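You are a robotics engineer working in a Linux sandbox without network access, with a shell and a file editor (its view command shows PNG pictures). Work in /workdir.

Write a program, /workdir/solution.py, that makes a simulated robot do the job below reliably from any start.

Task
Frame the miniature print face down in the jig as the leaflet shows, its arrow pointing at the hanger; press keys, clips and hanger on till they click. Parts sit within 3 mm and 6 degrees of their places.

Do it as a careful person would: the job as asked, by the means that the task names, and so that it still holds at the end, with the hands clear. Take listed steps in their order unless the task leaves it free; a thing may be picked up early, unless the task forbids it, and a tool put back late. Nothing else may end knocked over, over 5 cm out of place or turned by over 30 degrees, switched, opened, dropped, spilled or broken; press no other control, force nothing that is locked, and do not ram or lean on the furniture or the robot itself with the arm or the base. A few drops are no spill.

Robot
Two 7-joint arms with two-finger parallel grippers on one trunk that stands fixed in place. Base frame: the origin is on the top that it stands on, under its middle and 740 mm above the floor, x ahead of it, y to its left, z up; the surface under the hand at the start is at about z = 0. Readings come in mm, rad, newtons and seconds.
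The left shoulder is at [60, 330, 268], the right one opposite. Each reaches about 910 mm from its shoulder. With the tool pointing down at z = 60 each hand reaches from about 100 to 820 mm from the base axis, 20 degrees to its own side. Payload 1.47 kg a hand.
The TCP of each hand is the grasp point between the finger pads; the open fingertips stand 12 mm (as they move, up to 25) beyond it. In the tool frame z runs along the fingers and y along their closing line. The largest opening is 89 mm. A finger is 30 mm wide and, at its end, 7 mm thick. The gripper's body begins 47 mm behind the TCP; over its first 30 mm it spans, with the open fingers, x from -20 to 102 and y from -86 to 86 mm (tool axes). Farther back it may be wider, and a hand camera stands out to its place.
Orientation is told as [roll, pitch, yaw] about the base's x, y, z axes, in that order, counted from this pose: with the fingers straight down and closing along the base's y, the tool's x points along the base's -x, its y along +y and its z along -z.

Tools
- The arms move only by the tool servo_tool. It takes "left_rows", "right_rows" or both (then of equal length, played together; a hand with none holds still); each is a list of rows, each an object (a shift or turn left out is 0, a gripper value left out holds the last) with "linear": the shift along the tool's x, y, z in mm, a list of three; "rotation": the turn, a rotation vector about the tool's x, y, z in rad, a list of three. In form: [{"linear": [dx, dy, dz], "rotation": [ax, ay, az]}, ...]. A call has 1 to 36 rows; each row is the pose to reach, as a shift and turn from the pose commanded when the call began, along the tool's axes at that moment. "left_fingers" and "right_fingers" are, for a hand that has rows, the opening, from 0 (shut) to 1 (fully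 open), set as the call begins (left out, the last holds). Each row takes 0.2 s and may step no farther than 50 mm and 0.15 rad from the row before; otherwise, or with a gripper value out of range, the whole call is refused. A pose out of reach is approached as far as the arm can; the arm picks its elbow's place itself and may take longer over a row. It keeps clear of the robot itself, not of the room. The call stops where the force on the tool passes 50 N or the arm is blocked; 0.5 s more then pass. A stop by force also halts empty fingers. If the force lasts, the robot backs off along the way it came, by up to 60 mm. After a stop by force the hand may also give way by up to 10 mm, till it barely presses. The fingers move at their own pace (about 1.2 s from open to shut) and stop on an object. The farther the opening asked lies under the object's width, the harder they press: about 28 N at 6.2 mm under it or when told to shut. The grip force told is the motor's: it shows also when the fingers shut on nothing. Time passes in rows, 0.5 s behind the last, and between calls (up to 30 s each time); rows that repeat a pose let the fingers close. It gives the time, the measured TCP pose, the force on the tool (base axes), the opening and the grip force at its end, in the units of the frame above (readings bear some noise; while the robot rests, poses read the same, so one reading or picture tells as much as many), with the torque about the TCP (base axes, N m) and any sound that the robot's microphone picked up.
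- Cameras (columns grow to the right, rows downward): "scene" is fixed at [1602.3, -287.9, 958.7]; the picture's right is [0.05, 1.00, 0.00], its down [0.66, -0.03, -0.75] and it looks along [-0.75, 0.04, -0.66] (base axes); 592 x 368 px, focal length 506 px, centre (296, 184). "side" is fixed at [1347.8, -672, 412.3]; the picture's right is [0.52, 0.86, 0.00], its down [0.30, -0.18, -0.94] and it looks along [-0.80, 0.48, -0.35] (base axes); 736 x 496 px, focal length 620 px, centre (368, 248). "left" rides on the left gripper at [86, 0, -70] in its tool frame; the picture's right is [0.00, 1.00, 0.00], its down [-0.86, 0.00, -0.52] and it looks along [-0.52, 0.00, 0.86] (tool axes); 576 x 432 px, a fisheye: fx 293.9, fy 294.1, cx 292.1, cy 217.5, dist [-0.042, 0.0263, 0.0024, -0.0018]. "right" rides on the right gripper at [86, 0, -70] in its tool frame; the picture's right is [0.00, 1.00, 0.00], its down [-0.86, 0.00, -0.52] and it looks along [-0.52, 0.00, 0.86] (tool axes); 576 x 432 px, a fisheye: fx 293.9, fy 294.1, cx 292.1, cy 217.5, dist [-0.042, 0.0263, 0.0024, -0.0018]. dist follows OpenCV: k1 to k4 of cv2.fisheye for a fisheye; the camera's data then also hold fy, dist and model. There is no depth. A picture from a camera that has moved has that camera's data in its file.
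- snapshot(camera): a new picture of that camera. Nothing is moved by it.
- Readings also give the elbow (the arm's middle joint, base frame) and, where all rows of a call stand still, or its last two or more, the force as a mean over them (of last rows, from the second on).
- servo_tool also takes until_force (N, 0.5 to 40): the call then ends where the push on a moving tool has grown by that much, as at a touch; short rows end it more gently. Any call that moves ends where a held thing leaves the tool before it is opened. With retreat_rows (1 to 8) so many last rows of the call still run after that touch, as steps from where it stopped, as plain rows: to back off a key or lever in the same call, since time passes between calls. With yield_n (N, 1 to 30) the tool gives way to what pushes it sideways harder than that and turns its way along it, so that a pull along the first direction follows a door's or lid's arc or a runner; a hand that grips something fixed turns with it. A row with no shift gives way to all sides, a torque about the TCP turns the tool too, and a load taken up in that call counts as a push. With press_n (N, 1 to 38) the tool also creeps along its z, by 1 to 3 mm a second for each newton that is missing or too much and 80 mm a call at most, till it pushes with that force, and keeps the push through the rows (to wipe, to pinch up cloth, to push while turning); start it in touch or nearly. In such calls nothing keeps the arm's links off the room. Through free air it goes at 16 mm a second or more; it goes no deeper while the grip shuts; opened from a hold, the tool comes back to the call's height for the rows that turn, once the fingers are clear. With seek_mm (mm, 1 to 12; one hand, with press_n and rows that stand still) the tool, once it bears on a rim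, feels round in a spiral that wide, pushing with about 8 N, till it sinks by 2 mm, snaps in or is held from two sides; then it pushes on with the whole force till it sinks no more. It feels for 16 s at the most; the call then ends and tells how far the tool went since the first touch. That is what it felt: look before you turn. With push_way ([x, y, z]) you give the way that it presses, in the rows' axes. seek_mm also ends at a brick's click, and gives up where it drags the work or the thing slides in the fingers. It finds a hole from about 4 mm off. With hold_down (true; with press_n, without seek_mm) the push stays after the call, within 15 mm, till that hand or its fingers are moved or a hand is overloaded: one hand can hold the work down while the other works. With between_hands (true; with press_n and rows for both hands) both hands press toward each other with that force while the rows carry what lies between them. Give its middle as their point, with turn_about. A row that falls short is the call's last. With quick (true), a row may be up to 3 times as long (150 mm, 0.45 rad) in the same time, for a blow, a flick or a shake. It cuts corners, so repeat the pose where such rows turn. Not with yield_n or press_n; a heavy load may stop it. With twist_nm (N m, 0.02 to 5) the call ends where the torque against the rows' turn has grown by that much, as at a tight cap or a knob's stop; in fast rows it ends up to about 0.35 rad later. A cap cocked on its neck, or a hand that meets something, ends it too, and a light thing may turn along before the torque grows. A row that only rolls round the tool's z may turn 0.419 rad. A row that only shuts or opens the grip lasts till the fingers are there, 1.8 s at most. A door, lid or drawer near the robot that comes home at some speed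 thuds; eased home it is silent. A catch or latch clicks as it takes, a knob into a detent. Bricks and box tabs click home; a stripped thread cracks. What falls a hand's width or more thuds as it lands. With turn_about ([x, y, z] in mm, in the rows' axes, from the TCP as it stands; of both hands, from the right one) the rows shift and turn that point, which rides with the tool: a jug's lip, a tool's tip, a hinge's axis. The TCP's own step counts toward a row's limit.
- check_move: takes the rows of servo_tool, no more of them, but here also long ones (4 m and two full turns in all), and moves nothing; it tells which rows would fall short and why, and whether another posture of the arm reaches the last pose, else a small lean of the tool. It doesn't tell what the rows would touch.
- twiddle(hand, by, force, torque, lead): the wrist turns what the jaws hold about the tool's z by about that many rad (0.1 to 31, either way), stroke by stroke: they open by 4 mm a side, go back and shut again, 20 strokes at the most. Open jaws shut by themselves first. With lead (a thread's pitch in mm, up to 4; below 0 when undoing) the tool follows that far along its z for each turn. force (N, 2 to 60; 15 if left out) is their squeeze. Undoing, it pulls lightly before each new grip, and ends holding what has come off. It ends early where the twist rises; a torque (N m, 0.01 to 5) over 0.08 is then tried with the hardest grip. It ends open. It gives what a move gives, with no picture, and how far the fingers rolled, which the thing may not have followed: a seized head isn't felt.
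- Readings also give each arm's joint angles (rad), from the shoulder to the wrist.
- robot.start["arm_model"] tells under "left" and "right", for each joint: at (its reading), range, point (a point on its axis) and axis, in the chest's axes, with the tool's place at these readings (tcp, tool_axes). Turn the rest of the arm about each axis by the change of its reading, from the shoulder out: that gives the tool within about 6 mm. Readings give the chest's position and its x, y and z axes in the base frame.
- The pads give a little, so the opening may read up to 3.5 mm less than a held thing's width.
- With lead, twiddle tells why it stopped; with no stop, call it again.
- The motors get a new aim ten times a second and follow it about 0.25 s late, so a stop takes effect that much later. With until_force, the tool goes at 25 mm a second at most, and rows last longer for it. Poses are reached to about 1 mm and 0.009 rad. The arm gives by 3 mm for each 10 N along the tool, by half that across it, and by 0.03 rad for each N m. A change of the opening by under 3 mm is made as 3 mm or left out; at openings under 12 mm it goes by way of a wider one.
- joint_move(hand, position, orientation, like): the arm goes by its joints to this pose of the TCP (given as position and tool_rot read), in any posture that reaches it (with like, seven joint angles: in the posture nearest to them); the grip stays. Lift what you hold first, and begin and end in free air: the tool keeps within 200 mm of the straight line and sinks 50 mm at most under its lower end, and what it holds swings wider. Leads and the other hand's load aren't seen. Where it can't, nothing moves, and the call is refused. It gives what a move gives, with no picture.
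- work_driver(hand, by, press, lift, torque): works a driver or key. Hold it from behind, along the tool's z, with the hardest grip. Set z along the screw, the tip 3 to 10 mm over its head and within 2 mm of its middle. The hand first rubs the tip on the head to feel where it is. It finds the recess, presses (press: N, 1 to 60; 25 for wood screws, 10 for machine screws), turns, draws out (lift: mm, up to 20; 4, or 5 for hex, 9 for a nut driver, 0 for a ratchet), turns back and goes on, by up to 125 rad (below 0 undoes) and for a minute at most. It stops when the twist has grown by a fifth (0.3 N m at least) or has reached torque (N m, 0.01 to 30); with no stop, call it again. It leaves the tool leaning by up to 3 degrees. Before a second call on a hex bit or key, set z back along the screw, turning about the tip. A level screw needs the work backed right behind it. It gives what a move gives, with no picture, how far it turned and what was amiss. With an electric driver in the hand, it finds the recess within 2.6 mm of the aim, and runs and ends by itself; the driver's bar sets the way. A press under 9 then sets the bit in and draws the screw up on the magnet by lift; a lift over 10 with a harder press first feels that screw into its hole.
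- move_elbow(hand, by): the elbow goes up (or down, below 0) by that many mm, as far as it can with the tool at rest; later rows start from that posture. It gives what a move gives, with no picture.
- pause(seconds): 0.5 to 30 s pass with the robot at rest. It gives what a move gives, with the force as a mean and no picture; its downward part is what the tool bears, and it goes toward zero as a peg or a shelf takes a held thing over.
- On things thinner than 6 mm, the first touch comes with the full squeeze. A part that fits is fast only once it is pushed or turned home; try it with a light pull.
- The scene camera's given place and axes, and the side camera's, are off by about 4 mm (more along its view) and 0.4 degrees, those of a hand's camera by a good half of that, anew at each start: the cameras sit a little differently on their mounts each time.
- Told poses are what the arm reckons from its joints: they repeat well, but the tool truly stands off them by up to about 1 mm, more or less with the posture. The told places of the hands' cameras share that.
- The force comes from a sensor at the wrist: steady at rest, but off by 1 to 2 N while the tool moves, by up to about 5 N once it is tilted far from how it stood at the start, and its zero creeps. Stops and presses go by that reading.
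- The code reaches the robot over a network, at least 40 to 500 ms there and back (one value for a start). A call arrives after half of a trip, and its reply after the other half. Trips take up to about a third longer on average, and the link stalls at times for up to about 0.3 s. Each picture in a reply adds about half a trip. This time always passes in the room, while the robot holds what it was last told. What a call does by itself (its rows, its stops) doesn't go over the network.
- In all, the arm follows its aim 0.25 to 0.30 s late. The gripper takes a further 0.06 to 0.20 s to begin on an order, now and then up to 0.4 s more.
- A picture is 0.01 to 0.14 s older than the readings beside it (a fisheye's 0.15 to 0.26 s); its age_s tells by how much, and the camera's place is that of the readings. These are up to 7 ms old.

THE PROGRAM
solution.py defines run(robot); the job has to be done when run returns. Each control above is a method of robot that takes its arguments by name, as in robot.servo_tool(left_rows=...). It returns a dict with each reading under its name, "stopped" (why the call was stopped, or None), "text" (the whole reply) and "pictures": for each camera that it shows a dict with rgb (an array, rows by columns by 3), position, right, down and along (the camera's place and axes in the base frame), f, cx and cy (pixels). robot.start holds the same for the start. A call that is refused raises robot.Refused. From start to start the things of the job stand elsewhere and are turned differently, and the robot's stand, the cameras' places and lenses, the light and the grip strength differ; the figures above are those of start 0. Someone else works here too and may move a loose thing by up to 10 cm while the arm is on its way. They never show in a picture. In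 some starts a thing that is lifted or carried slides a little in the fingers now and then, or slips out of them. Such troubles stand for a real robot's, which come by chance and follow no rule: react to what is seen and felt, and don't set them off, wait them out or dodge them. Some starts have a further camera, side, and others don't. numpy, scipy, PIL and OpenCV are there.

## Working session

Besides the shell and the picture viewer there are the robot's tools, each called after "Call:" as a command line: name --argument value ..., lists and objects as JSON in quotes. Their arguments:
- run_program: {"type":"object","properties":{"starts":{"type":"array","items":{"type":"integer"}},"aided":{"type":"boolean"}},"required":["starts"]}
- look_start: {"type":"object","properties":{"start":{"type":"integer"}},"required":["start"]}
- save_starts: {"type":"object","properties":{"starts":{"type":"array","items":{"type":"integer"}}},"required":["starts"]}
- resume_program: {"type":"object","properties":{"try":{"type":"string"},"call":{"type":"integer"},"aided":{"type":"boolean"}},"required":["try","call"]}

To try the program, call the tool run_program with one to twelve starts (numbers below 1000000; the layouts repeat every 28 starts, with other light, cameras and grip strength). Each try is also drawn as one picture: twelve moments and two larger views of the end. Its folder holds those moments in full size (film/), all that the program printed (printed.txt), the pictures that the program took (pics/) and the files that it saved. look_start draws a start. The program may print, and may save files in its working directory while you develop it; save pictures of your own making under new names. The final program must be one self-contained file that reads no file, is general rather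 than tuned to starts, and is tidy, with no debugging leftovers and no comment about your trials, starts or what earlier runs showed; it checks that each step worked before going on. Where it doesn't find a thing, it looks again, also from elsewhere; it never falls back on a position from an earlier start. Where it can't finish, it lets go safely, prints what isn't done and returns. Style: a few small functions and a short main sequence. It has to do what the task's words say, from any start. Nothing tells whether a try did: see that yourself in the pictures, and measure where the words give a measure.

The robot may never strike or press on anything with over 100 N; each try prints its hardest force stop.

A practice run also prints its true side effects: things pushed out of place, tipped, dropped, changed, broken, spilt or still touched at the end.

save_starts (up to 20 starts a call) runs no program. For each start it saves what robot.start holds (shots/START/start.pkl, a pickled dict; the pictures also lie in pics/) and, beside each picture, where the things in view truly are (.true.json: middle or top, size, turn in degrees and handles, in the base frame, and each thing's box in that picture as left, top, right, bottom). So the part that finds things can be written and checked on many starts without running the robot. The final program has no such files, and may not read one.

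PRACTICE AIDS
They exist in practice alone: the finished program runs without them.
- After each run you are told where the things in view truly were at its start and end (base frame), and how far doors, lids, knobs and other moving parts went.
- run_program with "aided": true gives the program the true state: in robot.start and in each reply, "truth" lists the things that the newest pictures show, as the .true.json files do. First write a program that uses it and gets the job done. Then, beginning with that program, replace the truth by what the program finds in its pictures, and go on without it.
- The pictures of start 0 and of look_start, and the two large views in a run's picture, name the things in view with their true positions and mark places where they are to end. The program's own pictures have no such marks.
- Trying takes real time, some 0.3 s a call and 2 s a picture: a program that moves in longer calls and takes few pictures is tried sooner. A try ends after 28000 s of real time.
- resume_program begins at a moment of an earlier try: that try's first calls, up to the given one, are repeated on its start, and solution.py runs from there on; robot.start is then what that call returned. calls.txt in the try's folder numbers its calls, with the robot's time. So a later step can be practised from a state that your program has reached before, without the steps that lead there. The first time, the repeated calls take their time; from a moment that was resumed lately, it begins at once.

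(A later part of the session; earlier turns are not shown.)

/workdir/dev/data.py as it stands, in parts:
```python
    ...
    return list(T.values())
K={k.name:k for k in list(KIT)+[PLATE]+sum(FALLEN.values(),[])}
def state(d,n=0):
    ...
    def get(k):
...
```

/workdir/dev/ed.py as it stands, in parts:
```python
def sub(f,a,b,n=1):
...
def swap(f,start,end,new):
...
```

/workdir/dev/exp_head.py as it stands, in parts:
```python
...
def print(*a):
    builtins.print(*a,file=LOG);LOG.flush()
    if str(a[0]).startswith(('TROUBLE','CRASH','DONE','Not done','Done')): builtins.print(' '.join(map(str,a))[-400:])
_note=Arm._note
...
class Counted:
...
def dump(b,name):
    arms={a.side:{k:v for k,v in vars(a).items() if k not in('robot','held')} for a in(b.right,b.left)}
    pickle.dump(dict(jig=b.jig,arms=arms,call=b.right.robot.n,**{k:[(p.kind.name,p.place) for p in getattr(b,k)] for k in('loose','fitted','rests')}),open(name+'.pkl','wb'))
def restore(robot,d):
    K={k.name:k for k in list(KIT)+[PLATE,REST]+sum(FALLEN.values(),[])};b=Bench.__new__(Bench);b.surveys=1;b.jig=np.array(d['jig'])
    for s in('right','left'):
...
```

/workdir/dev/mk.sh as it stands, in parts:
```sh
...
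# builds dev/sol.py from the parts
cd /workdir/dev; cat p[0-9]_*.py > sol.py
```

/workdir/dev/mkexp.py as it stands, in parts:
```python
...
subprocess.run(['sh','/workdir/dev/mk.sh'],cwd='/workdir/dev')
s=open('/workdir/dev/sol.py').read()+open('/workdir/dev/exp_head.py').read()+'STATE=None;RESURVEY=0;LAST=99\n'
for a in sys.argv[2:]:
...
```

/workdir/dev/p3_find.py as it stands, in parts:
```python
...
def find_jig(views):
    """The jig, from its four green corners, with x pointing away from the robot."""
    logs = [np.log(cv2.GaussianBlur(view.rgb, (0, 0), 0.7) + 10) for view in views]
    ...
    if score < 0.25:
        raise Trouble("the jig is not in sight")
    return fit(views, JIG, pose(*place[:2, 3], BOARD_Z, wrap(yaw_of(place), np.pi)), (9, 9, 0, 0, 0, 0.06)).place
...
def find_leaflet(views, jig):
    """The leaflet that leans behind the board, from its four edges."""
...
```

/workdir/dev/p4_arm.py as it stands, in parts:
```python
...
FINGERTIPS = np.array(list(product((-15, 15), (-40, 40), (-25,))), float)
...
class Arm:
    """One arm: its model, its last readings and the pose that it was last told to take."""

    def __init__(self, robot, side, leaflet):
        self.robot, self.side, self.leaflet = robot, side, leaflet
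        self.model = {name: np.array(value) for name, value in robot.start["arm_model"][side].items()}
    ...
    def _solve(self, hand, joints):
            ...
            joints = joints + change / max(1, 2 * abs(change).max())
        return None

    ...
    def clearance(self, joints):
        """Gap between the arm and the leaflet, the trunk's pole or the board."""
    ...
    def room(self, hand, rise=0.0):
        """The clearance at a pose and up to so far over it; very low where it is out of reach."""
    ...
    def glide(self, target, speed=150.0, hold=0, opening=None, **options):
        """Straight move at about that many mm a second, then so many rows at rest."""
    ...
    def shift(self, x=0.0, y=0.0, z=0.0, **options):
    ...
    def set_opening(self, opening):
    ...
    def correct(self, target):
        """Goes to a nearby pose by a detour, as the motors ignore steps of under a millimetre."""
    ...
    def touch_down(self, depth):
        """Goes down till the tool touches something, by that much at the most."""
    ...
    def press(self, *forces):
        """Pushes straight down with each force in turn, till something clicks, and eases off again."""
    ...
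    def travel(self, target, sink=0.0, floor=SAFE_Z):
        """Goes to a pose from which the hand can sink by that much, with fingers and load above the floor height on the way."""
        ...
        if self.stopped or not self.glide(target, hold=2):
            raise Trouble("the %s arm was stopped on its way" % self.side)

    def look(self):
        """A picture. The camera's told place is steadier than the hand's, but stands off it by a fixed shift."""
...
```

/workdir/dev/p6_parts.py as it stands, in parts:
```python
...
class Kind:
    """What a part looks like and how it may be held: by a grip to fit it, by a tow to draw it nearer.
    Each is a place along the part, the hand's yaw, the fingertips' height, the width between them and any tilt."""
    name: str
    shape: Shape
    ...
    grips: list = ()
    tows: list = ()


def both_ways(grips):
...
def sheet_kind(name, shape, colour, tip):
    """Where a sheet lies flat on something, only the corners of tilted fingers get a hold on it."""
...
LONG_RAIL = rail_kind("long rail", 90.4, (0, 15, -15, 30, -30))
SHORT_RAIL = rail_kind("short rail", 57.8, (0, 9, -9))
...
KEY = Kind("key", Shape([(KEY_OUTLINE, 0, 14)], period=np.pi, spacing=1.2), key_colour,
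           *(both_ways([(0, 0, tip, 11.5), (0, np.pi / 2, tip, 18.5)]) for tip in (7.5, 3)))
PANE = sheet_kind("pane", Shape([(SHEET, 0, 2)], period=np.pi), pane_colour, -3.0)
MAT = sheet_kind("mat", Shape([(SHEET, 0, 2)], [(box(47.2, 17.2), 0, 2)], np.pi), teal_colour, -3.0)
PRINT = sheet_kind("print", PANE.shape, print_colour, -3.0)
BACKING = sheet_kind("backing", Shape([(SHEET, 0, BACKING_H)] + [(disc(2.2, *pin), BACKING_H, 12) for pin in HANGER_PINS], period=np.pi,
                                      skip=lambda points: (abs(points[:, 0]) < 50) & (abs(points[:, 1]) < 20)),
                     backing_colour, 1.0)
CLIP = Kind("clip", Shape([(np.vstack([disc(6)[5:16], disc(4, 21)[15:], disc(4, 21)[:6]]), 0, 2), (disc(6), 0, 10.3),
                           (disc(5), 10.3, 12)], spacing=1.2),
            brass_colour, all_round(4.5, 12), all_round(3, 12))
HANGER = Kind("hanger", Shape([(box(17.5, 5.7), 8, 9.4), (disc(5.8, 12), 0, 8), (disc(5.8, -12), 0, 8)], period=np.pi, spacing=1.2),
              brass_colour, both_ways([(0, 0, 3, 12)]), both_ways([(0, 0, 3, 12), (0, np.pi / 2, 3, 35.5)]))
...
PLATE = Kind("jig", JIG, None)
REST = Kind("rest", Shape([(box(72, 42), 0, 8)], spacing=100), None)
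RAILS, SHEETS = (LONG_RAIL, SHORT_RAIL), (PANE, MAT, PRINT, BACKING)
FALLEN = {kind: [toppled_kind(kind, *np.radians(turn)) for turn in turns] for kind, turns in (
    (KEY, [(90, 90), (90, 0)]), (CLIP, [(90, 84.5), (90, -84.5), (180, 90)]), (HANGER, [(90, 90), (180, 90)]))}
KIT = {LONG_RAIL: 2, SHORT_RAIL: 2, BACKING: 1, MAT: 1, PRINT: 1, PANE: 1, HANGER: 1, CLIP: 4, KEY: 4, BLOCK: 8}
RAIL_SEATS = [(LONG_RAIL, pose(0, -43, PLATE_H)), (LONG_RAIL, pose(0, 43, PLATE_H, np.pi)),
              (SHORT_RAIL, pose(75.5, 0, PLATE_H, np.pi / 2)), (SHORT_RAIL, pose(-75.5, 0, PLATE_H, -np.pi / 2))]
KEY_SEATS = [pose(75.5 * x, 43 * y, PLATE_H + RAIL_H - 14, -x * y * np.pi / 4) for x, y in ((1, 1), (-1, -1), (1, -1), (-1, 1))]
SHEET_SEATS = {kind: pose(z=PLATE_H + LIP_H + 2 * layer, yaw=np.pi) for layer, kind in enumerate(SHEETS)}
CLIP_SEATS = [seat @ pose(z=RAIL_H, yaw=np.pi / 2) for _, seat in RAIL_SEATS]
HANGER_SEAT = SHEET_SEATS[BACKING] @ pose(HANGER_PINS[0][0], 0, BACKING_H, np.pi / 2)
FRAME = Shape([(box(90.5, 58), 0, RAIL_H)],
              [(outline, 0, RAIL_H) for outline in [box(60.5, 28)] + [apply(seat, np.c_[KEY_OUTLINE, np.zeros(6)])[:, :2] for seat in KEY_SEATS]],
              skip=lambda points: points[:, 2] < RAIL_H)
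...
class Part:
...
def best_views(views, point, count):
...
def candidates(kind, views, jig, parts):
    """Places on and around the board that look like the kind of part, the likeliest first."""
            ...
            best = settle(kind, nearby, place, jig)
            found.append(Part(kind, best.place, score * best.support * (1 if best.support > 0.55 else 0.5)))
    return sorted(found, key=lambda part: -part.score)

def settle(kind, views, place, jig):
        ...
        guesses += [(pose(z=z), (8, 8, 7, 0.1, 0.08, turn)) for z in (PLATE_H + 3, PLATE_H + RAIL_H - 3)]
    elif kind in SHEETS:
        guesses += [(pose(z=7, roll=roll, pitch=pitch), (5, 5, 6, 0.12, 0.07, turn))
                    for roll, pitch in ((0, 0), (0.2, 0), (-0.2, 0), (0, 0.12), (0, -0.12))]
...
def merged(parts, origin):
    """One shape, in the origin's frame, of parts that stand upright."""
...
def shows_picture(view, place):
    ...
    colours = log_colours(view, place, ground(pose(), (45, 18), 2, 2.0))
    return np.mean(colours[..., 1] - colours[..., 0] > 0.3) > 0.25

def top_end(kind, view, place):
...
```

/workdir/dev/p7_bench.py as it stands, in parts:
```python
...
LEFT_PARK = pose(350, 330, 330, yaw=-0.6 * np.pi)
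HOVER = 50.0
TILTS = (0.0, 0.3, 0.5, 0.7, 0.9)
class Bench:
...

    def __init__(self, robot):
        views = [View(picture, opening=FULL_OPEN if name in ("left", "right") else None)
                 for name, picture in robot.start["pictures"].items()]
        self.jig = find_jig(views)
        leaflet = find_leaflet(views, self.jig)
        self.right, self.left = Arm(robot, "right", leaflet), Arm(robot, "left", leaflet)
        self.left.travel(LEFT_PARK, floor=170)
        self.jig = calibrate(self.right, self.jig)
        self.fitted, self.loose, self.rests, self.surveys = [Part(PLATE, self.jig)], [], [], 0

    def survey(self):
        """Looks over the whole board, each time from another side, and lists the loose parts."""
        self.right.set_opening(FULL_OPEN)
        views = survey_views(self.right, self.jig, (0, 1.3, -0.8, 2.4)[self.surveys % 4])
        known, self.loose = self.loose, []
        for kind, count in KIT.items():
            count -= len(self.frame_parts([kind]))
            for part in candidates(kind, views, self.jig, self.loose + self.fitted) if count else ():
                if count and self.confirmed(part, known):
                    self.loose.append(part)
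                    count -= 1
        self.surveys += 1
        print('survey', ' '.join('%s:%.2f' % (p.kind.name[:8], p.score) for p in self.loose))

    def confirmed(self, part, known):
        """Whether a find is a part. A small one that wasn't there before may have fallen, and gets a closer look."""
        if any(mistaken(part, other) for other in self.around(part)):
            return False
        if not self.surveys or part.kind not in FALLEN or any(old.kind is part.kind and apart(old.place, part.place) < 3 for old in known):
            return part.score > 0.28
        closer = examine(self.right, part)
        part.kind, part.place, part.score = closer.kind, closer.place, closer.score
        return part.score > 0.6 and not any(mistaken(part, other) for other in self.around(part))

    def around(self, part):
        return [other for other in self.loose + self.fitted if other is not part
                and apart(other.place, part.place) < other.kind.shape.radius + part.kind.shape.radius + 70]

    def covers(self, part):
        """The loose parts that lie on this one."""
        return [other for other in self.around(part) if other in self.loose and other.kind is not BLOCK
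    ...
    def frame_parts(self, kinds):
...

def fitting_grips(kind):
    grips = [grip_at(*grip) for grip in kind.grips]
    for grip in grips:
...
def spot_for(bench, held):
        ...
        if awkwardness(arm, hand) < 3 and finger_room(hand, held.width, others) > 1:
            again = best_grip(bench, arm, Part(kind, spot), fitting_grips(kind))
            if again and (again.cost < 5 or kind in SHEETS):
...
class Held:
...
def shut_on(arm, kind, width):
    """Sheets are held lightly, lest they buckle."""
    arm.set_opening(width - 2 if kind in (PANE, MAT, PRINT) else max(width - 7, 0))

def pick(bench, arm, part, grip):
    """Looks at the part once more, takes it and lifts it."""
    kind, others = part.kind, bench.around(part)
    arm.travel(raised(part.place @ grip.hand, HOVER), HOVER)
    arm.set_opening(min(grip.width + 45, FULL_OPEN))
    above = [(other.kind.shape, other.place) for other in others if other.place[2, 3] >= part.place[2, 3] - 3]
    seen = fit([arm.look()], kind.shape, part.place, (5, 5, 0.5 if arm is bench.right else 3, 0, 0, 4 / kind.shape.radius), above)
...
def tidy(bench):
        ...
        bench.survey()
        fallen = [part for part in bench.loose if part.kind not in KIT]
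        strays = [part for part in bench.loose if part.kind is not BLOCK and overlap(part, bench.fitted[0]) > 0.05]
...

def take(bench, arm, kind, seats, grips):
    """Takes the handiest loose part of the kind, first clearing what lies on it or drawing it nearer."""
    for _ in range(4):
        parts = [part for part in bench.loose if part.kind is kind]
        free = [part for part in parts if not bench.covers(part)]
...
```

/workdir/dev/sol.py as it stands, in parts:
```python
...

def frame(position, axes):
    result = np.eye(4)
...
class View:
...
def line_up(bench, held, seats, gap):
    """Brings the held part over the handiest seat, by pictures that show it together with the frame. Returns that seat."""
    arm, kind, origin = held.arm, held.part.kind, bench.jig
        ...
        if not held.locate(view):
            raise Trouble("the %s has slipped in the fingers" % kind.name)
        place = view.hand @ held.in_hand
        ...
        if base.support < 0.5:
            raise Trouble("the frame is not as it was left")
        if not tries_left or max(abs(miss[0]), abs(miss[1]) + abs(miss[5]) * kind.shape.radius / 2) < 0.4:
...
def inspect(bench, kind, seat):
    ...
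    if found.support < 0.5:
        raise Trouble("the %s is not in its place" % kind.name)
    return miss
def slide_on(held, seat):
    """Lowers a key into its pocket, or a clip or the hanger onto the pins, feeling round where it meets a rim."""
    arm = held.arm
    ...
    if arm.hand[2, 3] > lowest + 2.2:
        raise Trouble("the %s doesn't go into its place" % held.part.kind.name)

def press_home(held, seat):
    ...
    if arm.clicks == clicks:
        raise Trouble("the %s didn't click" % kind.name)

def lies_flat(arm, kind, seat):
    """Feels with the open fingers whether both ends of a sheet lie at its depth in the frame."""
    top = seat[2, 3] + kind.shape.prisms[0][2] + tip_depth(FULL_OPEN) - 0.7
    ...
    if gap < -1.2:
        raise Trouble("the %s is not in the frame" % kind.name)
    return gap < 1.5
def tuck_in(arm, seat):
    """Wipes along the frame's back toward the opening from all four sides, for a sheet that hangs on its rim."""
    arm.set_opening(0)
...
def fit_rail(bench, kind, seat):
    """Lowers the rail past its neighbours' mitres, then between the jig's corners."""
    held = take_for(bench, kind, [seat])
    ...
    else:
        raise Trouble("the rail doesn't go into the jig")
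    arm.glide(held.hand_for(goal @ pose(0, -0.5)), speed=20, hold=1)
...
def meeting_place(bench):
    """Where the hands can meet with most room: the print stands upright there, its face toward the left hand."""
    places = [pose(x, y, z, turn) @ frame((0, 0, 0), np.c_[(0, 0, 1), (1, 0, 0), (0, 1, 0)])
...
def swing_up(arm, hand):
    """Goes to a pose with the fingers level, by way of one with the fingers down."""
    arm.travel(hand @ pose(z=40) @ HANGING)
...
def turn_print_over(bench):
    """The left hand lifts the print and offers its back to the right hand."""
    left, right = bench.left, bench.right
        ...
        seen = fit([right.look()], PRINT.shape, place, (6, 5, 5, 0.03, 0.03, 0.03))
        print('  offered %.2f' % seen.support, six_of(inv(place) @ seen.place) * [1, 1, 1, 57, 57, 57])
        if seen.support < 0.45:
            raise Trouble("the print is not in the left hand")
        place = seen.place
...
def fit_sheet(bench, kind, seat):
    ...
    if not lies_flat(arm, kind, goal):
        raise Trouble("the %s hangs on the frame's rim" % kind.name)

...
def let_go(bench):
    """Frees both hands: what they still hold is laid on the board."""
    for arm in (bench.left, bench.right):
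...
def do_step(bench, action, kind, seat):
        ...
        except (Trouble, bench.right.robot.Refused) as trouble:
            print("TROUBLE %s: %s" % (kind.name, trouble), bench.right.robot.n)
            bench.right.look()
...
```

```bash
cd /workdir/dev && cp -r /workdir/dev /workdir/bak_027 && cat > /tmp/e.py <<'E'
import sys;sys.path.insert(0,'/workdir/dev')
from ed import *
f='p6_parts.py'
sub(f,'''    Each is a place along the part, the hand's yaw, the fingertips' height, the width between them and any tilt."""''',
'''    Each is a place along the part, the hand's yaw, the fingertips' height, the width between them and any tilt.
    side tells which hand takes it by a grip."""''')
sub(f,'''    tows: list = ()
''','''    tows: list = ()
    side: str = "right"
''')
sub(f,'''PRINT = sheet_kind("print", PANE.shape, print_colour, -3.0)
''','''PRINT = sheet_kind("print", PANE.shape, print_colour, -3.0)
FACE_UP = Kind("face-up print", PRINT.shape, print_colour, [(20, 0, -3.5, 55), (-20, np.pi, -3.5, 55), (14, 0, 0.7, 55, 0.25),
                                                           (-14, np.pi, 0.7, 55, 0.25)], PRINT.tows + PRINT.grips[-2:], "left")
''')
sub(f,'RAILS, SHEETS = (LONG_RAIL, SHORT_RAIL), (PANE, MAT, PRINT, BACKING)','RAILS, SHEETS = (LONG_RAIL, SHORT_RAIL), (PANE, MAT, PRINT, BACKING, FACE_UP)')
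sub(f,'enumerate(SHEETS)}','enumerate(SHEETS[:4])}')
sub(f,'PRINT.tows + PRINT.grips[-2:]','PRINT.tows')
sub(f,'''> 0.3) > 0.25''','''> 0.3) > 0.12''')
sub(f,'''            found.append(Part(kind, best.place, score * best.support * (1 if best.support > 0.55 else 0.5)))
''','''            seen = FACE_UP if kind is PRINT and shows_picture(nearby[0], best.place) else kind
            found.append(Part(seen, best.place, score * best.support * (1 if best.support > 0.55 else 0.5)))
''')
sub(f,'''    elif kind in SHEETS:
        guesses''','''    elif kind in RAILS + SHEETS:
        guesses''')

f='p7_bench.py'
swap(f,'    def __init__(self, robot):','    def confirmed','''    def __init__(self, robot):
        self.robot, self.right, self.left = robot, Arm(robot, "right"), Arm(robot, "left")
        self.jig, self.fitted, self.loose, self.rests = None, [], [], []
        self.surveys, self.depth_error = 0, 0.0

    def find_place(self):
        """Finds the jig and the leaflet. Where the hands hide the jig, they rise and the cameras look again."""
        pictures = self.robot.start["pictures"]
        for _ in range(3):
            views = [View(picture, opening=FULL_OPEN if name in ("left", "right") else None) for name, picture in pictures.items()]
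            jig = find_jig(views)
            if jig is not None:
                break
            self.left.shift(y=60, z=70, hold=2)
            self.right.shift(z=70, hold=2)
            pictures = {name: self.robot.snapshot(camera=name)["pictures"][name] for name in pictures}
        else:
            raise Trouble("the jig is not in sight")
        self.left.leaflet = self.right.leaflet = find_leaflet(views, jig)
        self.left.travel(LEFT_PARK, floor=170)
        self.jig = calibrate(self.right, jig)
        self.fitted = [Part(PLATE, self.jig)]

    def survey(self):
        """Looks over the whole board, each time from another side, and lists the loose parts."""
        self.right.set_opening(FULL_OPEN)
        views = survey_views(self.right, self.jig, (0, 1.3, -0.6, 0.6, -1.3)[self.surveys % 5])
        self.fitted = [part for part in self.fitted if not self.pushed_out(part, views)]
        known, self.loose = self.loose, []
        for kind, count in KIT.items():
            count -= len(self.frame_parts([kind]))
            for part in candidates(kind, views, self.jig, self.loose + self.fitted) if count else ():
                if count and self.confirmed(part, known):
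                    self.loose.append(part)
                    count -= 1
        self.surveys += 1
        print('survey', ' '.join('%s:%.2f' % (p.kind.name[:8], p.score) for p in self.loose))

    def pushed_out(self, part, views):
        """Whether a rail that no key holds yet has left its place in the jig."""
        if part.kind not in RAILS or any(apart(key.place, part.place) < part.kind.shape.radius for key in self.frame_parts([KEY])):
            return False
        others = [(other.kind.shape, other.place) for other in self.fitted if other is not part]
        found = fit(best_views(views, part.place[:3, 3], 4), part.kind.shape, part.place, (4, 4, 1, 0.02, 0.02, 0.04), others)
        print('  rail', found.support, six_of(inv(part.place) @ found.place))
        return found.support < 0.45 or apart(found.place, part.place) > 3

''')
sub(f,'''def fitting_grips(kind):''','''def fitting_grips(kind):
    """The part's grips, the cheapest being those that leave most of it in the camera's view."""''')
sub(f,'''            again = best_grip(bench, arm, Part(kind, spot), fitting_grips(kind))''','''            again = best_grip(bench, getattr(bench, kind.side), Part(kind, spot), fitting_grips(kind))''')
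sub(f,'''    arm.set_opening(width - 2 if kind in (PANE, MAT, PRINT) else''','''    arm.set_opening(width - 2 if kind in SHEETS and kind is not BACKING else''')
sub(f,'''        fallen = [part for part in bench.loose if part.kind not in KIT]''','''        fallen = [part for part in bench.loose if part.kind in sum(FALLEN.values(), [])]''')
sub(f,'''def take(bench, arm, kind, seats, grips):
    """Takes the handiest loose part of the kind, first clearing what lies on it or drawing it nearer."""
    for _ in range(4):
''','''def take(bench, kind, seats=()):
    """Takes the handiest loose part of the kind, first clearing what lies on it or drawing it nearer."""
    arm, grips = getattr(bench, kind.side), fitting_grips(kind)
    for _ in range(4):
''')
sub('p3_find.py','''    """The jig, from its four green corners, with x pointing away from the robot."""''','''    """The jig, from its four green corners, with x pointing away from the robot; or None."""''')
sub('p3_find.py','''        raise Trouble("the jig is not in sight")''','''        return None''')
sub('p4_arm.py','''    def __init__(self, robot, side, leaflet):
        self.robot, self.side, self.leaflet = robot, side, leaflet''','''    def __init__(self, robot, side):
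        self.robot, self.side, self.leaflet = robot, side, None''')
E
python3 /tmp/e.py
cat > p8_steps.py <<'E'


# ---------------------------------------------------------------- bringing parts to their seats

FRAME_TOP = BOARD_Z + PLATE_H + RAIL_H


def either_way(seat):
    return [seat, seat @ pose(yaw=np.pi)]


def line_up(bench, held, seats, gap):
    """Brings the held part over the handiest seat, by pictures that show it together with the frame. Returns that seat."""
    arm, kind, origin = held.arm, held.part.kind, bench.jig
    if kind in RAILS + (KEY,):
        guide = merged(bench.frame_parts(RAILS if kind is KEY else RAILS + (PLATE,)), origin)
    else:
        guide = merged([Part(Kind("frame", FRAME, None), raised(origin, PLATE_H))], origin)
    seat = inv(origin) @ min(seats, key=lambda seat: awkwardness(arm, held.hand_for(seat)))
    arm.travel(held.hand_for(raised(origin @ seat, gap + 4)), gap + 4)
    for tries in range(5):
        held.check()
        view = arm.look()
        if not held.locate(view):
            raise Trouble("the %s has slipped in the fingers" % kind.name)
        place = view.hand @ held.in_hand
        base = fit([view], guide, origin, (2.5, 2.5, 0.5, 0, 0, 0.012), [(kind.shape, place)])
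        origin = base.place
        miss = six_of(inv(raised(origin @ seat, gap)) @ place)
        print('  line', '%.2f/%d' % (base.support, base.count), 'base', six_of(inv(bench.jig) @ origin)[[0, 1, 2, 5]] * [1, 1, 1, 57], 'miss', miss * [1, 1, 1, 57, 57, 57])
        if base.support < 0.5:
            raise Trouble("the frame is not as it was left")
        if tries == 4 or (tries and max(abs(miss[0]), abs(miss[1]) + abs(miss[5]) * kind.shape.radius / 2) < 0.4):
            break
        arm.correct(held.hand_for(raised(origin @ seat, gap)))
    return origin @ seat


def lay_rail(bench, kind, seat):
    """Lowers the rail past its neighbours' mitres, then between the jig's corners."""
    held = take(bench, kind, [seat])
    arm, goal = held.arm, line_up(bench, held, [seat], RAIL_H + 5)
    arm.glide(held.hand_for(goal @ pose(0, -2, RAIL_H + 3)))
    arm.touch_down(10)
    for x, y in ((0, 0.9), (1.3, 1.3), (-1.3, 1.3), (0, 2.2), (2.4, 1.3), (-2.4, 1.3)):
        arm.glide(held.hand_for(goal @ pose(x, y, 11)), speed=60, hold=1)
        arm.touch_down(12.5)
        print('  lower', x, y, held.height_over(goal), six_of(inv(goal) @ arm.hand @ held.in_hand)[:2])
        if held.height_over(goal) < 2:
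            break
    else:
        raise Trouble("the rail doesn't go into the jig")
    arm.glide(held.hand_for(goal @ pose(0, -0.5)), speed=20, hold=1)
    held.release()


def put_on(bench, kind, seat):
    """Lowers a key into its pocket, or a clip or the hanger onto the pins, feeling round where it meets a rim."""
    seats = [seat] if kind is CLIP else either_way(seat)
    held = take(bench, kind, seats)
    arm, goal = held.arm, line_up(bench, held, seats, kind.shape.height + 4 if kind is KEY else 10)
    lowest = max(arm.hand[2, 3] - held.height_over(goal), FRAME_TOP + tip_depth(held.width))
    arm.touch_down(arm.hand[2, 3] - lowest + 1)
    print('  down', arm.hand[2, 3] - lowest, six_of(inv(goal) @ arm.hand @ held.in_hand)[:2])
    if arm.hand[2, 3] > lowest + 2.2:
        arm.press(6)
    if arm.hand[2, 3] > lowest + 2.2:
        arm.glide(arm.goal, hold=5, press_n=8, seek_mm=3)
        print('  seek', arm.hand[2, 3] - lowest, six_of(inv(goal) @ arm.hand @ held.in_hand)[:2], arm.stopped)
        arm.press(6)
    if arm.hand[2, 3] > lowest + 2.2 and not arm.clicks:
        raise Trouble("the %s doesn't go into its place" % kind.name)
    held.release()


TAKING = grip_at(-20, 0, -3.0, 55)
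OVER, HANGING = pose(z=2, roll=np.pi), pose(pitch=np.pi / 2)


def meeting_place(bench, given):
    """Where the hands can meet with most room: the print stands upright there, its face toward the left hand."""
    places = [pose(x, y, z, turn) @ frame((0, 0, 0), np.c_[(0, 0, 1), (1, 0, 0), (0, 1, 0)])
              for x, y, z, turn in product((380, 440), (0, 60), (170, 220), (0, -0.4))]
    return max(places, key=lambda place: min(bench.left.room(given.hand_for(place)), bench.right.room(place @ OVER @ TAKING.hand),
                                             bench.right.room(place @ OVER @ raised(TAKING.hand, 70))))


def swing_up(arm, hand):
    """Goes to a pose with the fingers level, by way of one with the fingers down."""
    arm.travel(hand @ pose(z=40) @ HANGING)
    if not arm.glide(hand, hold=2):
        raise Trouble("the %s arm was stopped on its way" % arm.side)
    print('  swung', arm.joints, arm.clearance(arm.joints), six_of(inv(hand) @ arm.hand))


def turn_print_over(bench):
    """The left hand lifts the print and offers its back to the right hand."""
    left, right = bench.left, bench.right
    given = take(bench, FACE_UP)
    if given.in_hand[0, 0] < 0:
        given.in_hand = given.in_hand @ pose(yaw=np.pi)
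    place = meeting_place(bench, given)
    print('  meet', place[:3, 3])
    swing_up(left, given.hand_for(place))
    given.check()
    place = place @ OVER
    swing_up(right, place @ raised(TAKING.hand, 70))
    for gap in (30, 0):
        seen = fit([right.look()], PRINT.shape, place, (6, 5, 5, 0.03, 0.03, 0.03))
        print('  offered %.2f' % seen.support, six_of(inv(place) @ seen.place) * [1, 1, 1, 57, 57, 57])
        if seen.support < 0.45:
            raise Trouble("the print is not in the left hand")
        place = seen.place
        right.glide(place @ raised(TAKING.hand, gap), speed=50, opening=67, hold=3)
    shut_on(right, PRINT, 55)
    held = Held(right, Part(PRINT, place), inv(right.hand) @ place, 55)
    held.check()
    given.release(7)
    left.glide(left.goal @ pose(z=70))
    left.glide(left.goal @ pose(z=60) @ HANGING)
    left.travel(LEFT_PARK, floor=100)
    right.glide(right.goal @ HANGING)
    print('  after', left.joints, right.joints)
    return held


def lay_sheet(bench, kind, seat):
    """Lowers a sheet into the frame as far as the fingers go. The print's arrow and the backing's pins point the same way."""
    seats = either_way(seat)
    face_up = kind is PRINT and not any(part.kind is PRINT for part in bench.loose)
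    held = turn_print_over(bench) if face_up else take(bench, kind, seats)
    if kind in (PRINT, BACKING):
        held.check()
        view = held.arm.look()
        if kind is PRINT and shows_picture(view, view.hand @ held.in_hand):
            raise Trouble("the print is face up")
        held.in_hand, seats = inv(view.hand) @ top_end(kind, view, view.hand @ held.in_hand), [seat]
    arm, goal = held.arm, line_up(bench, held, seats, FRAME_TOP - seat[2, 3] + 4)
    arm.touch_down(arm.hand[2, 3] - tip_depth(held.width) - FRAME_TOP + 1)
    print('  lower', arm.hand[2, 3] - tip_depth(held.width) - FRAME_TOP, six_of(inv(goal) @ arm.hand @ held.in_hand)[:2])
    held.release(3)


# ---------------------------------------------------------------- seating and checking them

def back_off(arm):
    """Raises the empty hand straight up from the frame and opens it."""
    arm.glide(pose(*arm.goal[:2, 3], FRAME_TOP + 55, yaw_of(arm.goal)))
    arm.glide(raised(arm.goal, 15), opening=FULL_OPEN, hold=7)


def inspect(bench, kind, seat):
    """Backs off and checks that a part lies in its seat. Returns its pose."""
    back_off(bench.right)
    others = [(other.kind.shape, other.place) for other in bench.frame_parts(RAILS)]
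    spread = (3, 3, 2, 0.02, 0.02, 0.4 if kind is CLIP else 3 / kind.shape.radius)
    found = fit([bench.right.look()], kind.shape, seat, spread, others)
    miss = six_of(inv(seat) @ found.place)
    print('  result', kind.name, '%.2f/%d' % (found.support, found.count), miss * [1, 1, 1, 57, 57, 57])
    if found.support < 0.5 or abs(miss[:3]).max() > (2.5 if kind in RAILS else 4):
        raise Trouble("the %s is not in its place" % kind.name)
    return found.place


def press_home(bench, kind, seat):
    """Presses on a key, a clip or the hanger with the shut fingertips till it clicks."""
    arm = bench.right
    top = pose(*seat[:2, 3], seat[2, 3] + kind.shape.height + tip_depth(0), yaw_of(arm.goal))
    for aside in (0, 2, -2):
        if arm.clicks:
            break
        arm.shift(z=top[2, 3] + 14 - arm.hand[2, 3])
        arm.glide(raised(top, 14) @ pose(y=aside), opening=0, hold=3 + int(arm.opening / 14))
        arm.touch_down(16)
        print('  top', (arm.hand - top)[:3, 3])
        if (arm.hand - top)[2, 3] > (9 if kind is KEY else 5):
            raise Trouble("the %s stands too high to be pressed" % kind.name)
        arm.press(14, 22, 30, 38, 38)
    if not arm.clicks:
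        raise Trouble("the %s didn't click" % kind.name)
    back_off(arm)


def aim_clip(bench, seat, slack):
    """Turns a clip on its pin till its tongue points straight inward."""
    arm = bench.right
    for _ in range(3):
        place = inspect(bench, CLIP, seat)
        error = wrap(yaw_of(place) - yaw_of(seat))
        if abs(error) < slack:
            return
        hand = pose(*place[:2, 3], seat[2, 3] + 5 + tip_depth(12), yaw_of(arm.goal) + error)
        arm.glide(raised(hand, 20), opening=20, hold=6)
        arm.glide(hand, speed=25, until_force=4, hold=1)
        shut_on(arm, CLIP, 12)
        arm.glide(arm.goal @ pose(yaw=-error), hold=3, twist_nm=0.4)
        print('  turned', error * 57, arm.stopped, arm.squeeze, arm.opening)
        arm.set_opening(20)
    print('  still askew')


def fasten_clip(bench, kind, seat):
    aim_clip(bench, seat, 0.04)
    press_home(bench, kind, seat)
    aim_clip(bench, seat, 0.07)


def lies_flat(bench, kind, seat):
    """Feels with the open fingers whether both ends of a sheet lie at its depth in the frame."""
    arm, top = bench.right, seat[2, 3] + kind.shape.prisms[0][2] + tip_depth(FULL_OPEN) - 0.9
    probe = min(either_way(pose(*seat[:2, 3], top, yaw_of(seat) + np.pi / 2)), key=lambda hand: awkwardness(arm, hand))
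    back_off(arm)
    arm.travel(raised(probe, 25), 25, FRAME_TOP + 15)
    arm.touch_down(arm.hand[2, 3] - top + 4)
    gap = arm.hand[2, 3] - top - bench.depth_error
    print('  probe', gap, bench.depth_error)
    back_off(arm)
    if gap < (-2.2 if kind in (PANE, BACKING) else -1.1):
        raise Trouble("the %s is not in the frame" % kind.name)
    bench.depth_error += gap * (gap < 2.5)
    return gap < 2.5


def tuck_in(arm, seat):
    """Wipes along the frame's back toward the opening from all four sides, for a sheet that hangs on its rim."""
    arm.set_opening(0)
    for x, y, way in ((22, 28, np.pi / 2), (-22, -28, -np.pi / 2), (60.5, -20, 0), (-60.5, 20, np.pi)):
        rim = pose(*apply(seat, (x, y, 0))[:2], FRAME_TOP + tip_depth(0), yaw_of(seat) + way)
        hand = min(either_way(rim @ pose(7 + 14, 0, 14, np.pi / 2)), key=lambda hand: awkwardness(arm, hand))
        arm.travel(hand, floor=FRAME_TOP + 20)
        arm.touch_down(16)
        arm.shift(*(rim[:3, 0] * -15.5), speed=15, until_force=8, hold=1)
        print('  tuck', apply(inv(rim), arm.hand[:3, 3]), arm.stopped)
        arm.shift(z=20)


def seat_sheet(bench, kind, seat):
    for _ in range(2):
        if lies_flat(bench, kind, seat):
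            return
        bench.right.look()  # DEBUG
        tuck_in(bench.right, seat)
    if not lies_flat(bench, kind, seat):
        raise Trouble("the %s hangs on the frame's rim" % kind.name)
E
cat > p9_main.py <<'E'


# ---------------------------------------------------------------- the job

TRIES_PER_STEP = 6
STEPS = ([(kind, seat, lay_rail, inspect) for kind, seat in RAIL_SEATS]
         + [(KEY, seat, put_on, press_home) for seat in KEY_SEATS]
         + [(kind, seat, lay_sheet, seat_sheet) for kind, seat in SHEET_SEATS.items()]
         + [(CLIP, seat, put_on, fasten_clip) for seat in CLIP_SEATS]
         + [(HANGER, HANGER_SEAT, put_on, press_home)])


def steps_left(bench):
    return [step for step in STEPS
            if not any(part.kind is step[0] and apart(part.place, bench.jig @ step[1]) < 1 for part in bench.fitted)]


def lost_over(arm, seat):
    """Whether the hand has just lost its part right over the seat, so that it may have fallen into place."""
    if not arm.held or arm.held.still_held():
        return False
    miss = inv(seat) @ arm.hand @ arm.held.in_hand
    return np.hypot(*miss[:2, 3]) < 6 and miss[2, 3] < 40 and abs(yaw_of(miss @ miss)) < 0.2


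def fit_part(bench, kind, seat, bring, finish):
    arm, seat = bench.right, bench.jig @ seat
    arm.clicks = 0
    try:
        bring(bench, kind, seat)
    except Trouble:
        if not lost_over(arm, seat):
            raise
        print('  lost over the seat')
        arm.held.release()
    finish(bench, kind, seat)
    bench.fitted.append(Part(kind, seat))


def let_go(bench):
    """Frees both hands: what they still hold is laid on the board."""
    for arm in (bench.left, bench.right):
        if tilt_of(arm.hand) > 1.2:
            arm.glide(arm.goal @ pose(z=60) @ HANGING)
        arm.shift(z=max(0, 110 - arm.hand[2, 3]))
    for arm in (bench.left, bench.right):
        if arm.held and arm.held.still_held():
            put_down(bench, arm.held)
        arm.load, arm.held = FINGERTIPS, None
        arm.set_opening(FULL_OPEN)
        if arm is bench.left and apart(arm.hand, LEFT_PARK) > 20:
            arm.travel(LEFT_PARK, floor=100)


def do_next_step(bench):
    """Fits one more part. After a mishap it frees the hands, looks over the board and tries again."""
    for attempt in range(TRIES_PER_STEP):
        try:
            if attempt:
                let_go(bench)
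                tidy(bench)
            return fit_part(bench, *steps_left(bench)[0])
        except (Trouble, bench.robot.Refused) as trouble:
            print("TROUBLE %s" % trouble, bench.robot.n)  # DEBUG
            bench.right.look()  # DEBUG
            reason = trouble
    raise Trouble(reason)


def run(robot):
    bench = Bench(robot)
    try:
        bench.find_place()
        bench.survey()
        while steps_left(bench):
            do_next_step(bench)
    except (Trouble, robot.Refused) as trouble:
        print("Not done: %s (%s)" % (", ".join(step[0].name for step in steps_left(bench)), trouble))
    let_go(bench)
E
cat > /tmp/e.py <<'E'
import sys;sys.path.insert(0,'/workdir/dev')
from ed import *
f='p7_bench.py'
sub(f,'''    kind, others = part.kind, bench.around(part)
    arm.travel(raised(part.place @ grip.hand, HOVER), HOVER)''','''    kind, others = part.kind, bench.around(part)
    if arm is bench.left:
        bench.right.travel(bench.jig @ RIGHT_PARK)
    arm.travel(raised(part.place @ grip.hand, HOVER), HOVER)''')
sub(f,'''HOVER = 50.0''','''RIGHT_PARK = pose(80, -130, 150, np.pi / 2)
HOVER = 50.0''')
f='exp_head.py'
sub(f,"call=b.right.robot.n,","call=b.right.robot.n,depth_error=b.depth_error,")
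sub(f,"list(KIT)+[PLATE,REST]","list(KIT)+[PLATE,REST,FACE_UP]")
sub(f,"b.surveys=1;","b.surveys=1;b.robot=robot;b.depth_error=d.get('depth_error',0.);")
sub('data.py',"list(KIT)+[PLATE]","list(KIT)+[PLATE,FACE_UP]")
E
python3 /tmp/e.py; sh mk.sh; python3 -c "import sol"
```

```text
(no output)
```

```bash
cd /workdir/dev && cat > e_steps.py <<'E'
FAULTS=globals().get('FAULTS',0);PLAN={};NOW=[0]
def drop(held,why):
    a=held.arm;w=a.opening;print('FAULT',why,held.part.kind.name,np.round(apply(inv(B.jig),(a.hand@held.in_hand)[:3,3])))
    a.set_opening(w+16);a.set_opening(max(w-7,0));raise Trouble('dropped')
_line=line_up
def line_up(b,held,seats,gap):
    f=PLAN.pop(NOW[0],None);a=held.arm
    if f=='lift': drop(held,f)
    if f=='transit':
        p=a.hand@held.in_hand;u=RNG.uniform(.3,.95);q=pose(*(p[:2,3]*(1-u)+u*seats[0][:2,3]),SAFE_Z+8,yaw_of(p)+RNG.uniform(-.6,.6))
        a.travel(held.hand_for(q));drop(held,f)
    if f=='topple': a.travel(raised(tipping_pose(b,held),25+RNG.uniform(0,30)),25);drop(held,f)
    g=_line(b,held,seats,gap)
    if f=='line': a.shift(*RNG.uniform(-2,2,2),4,hold=1);drop(held,f)
    if f=='offset':
        m=pose(*(RNG.uniform(1.2,3.5,2)*RNG.choice([-1,1],2)*RNG.permutation([1,RNG.choice([0,1])])));print('FAULT offset',m[:2,3]);a.correct(held.hand_for(raised(g@m,gap)))
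    if f in('turn','snapped'):
        print('FAULT',f);a.correct(held.hand_for(raised(g@pose(yaw=RNG.choice([-.16,.16])),gap)));SKIP[:]=[1]*(f=='snapped')
    return g
SKIP=[];_aim=aim_clip
def aim_clip(b,seat,slack):
    if SKIP: SKIP.pop();return
    _aim(b,seat,slack)
_swing=swing_up
def swing_up(arm,hand):
    _swing(arm,hand)
    if PLAN.get(NOW[0])=='hand' and arm.held: PLAN.pop(NOW[0]);drop(arm.held,'hand')
def run(robot):
    global B,RNG
    RNG=np.random.default_rng(int(abs(np.sum(robot.start['pictures']['scene']['position']))*100)+FAULTS)
    if FAULTS:
        c=lambda x:x[RNG.integers(len(x))]
        PLAN[c([0,1,2,3])]=c(['lift','transit','transit','line']);PLAN[c([4,5,6,7])]=c(['transit','line','topple'])
        s=RNG.permutation([8,9,10,11]);PLAN[int(s[0])]='offset';PLAN[int(s[1])]=c(['lift','transit','transit','line']+['hand']*2*int(s[1]==10))
        s=RNG.permutation([12,13,14,15]);PLAN[int(s[0])]=c(['turn','snapped']);PLAN[c([int(s[1]),16])]=c(['transit','line','topple'])
        print('PLAN',PLAN)
    robot=Counted(robot,STATE['call'] if STATE else 0)
    try:
        if STATE: b=restore(robot,STATE)
        else: b=Bench(robot);b.find_place()
        B=b
        if not STATE or RESURVEY: b.survey()
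        while steps_left(b):
            n=NOW[0]=[s is steps_left(b)[0] for s in STEPS].index(True)
            if n>LAST: break
            dump(b,'s%d'%n);print('STEP',n,STEPS[n][0].name,'call',robot.n)
            do_next_step(b)
    except Trouble as e: print('Not done',e)
    except Exception as e: print('CRASH',traceback.format_exc())
    dump(b,'s99')
    try: let_go(b)
    except Exception as e: print('CRASH',traceback.format_exc())
    print('DONE',len(b.fitted)-1)
E
sed -i "s/if str(a\[0\]).startswith(('TROUBLE','CRASH'/if str(a[0]).startswith(('CRASH'/" exp_head.py
python3 mkexp.py e_steps.py FAULTS=1 && python3 -c "
import ast;ast.parse(open('/workdir/solution.py').read())"; python3 -m pyflakes sol.py 2>/dev/null
```

```text
(no output)
```

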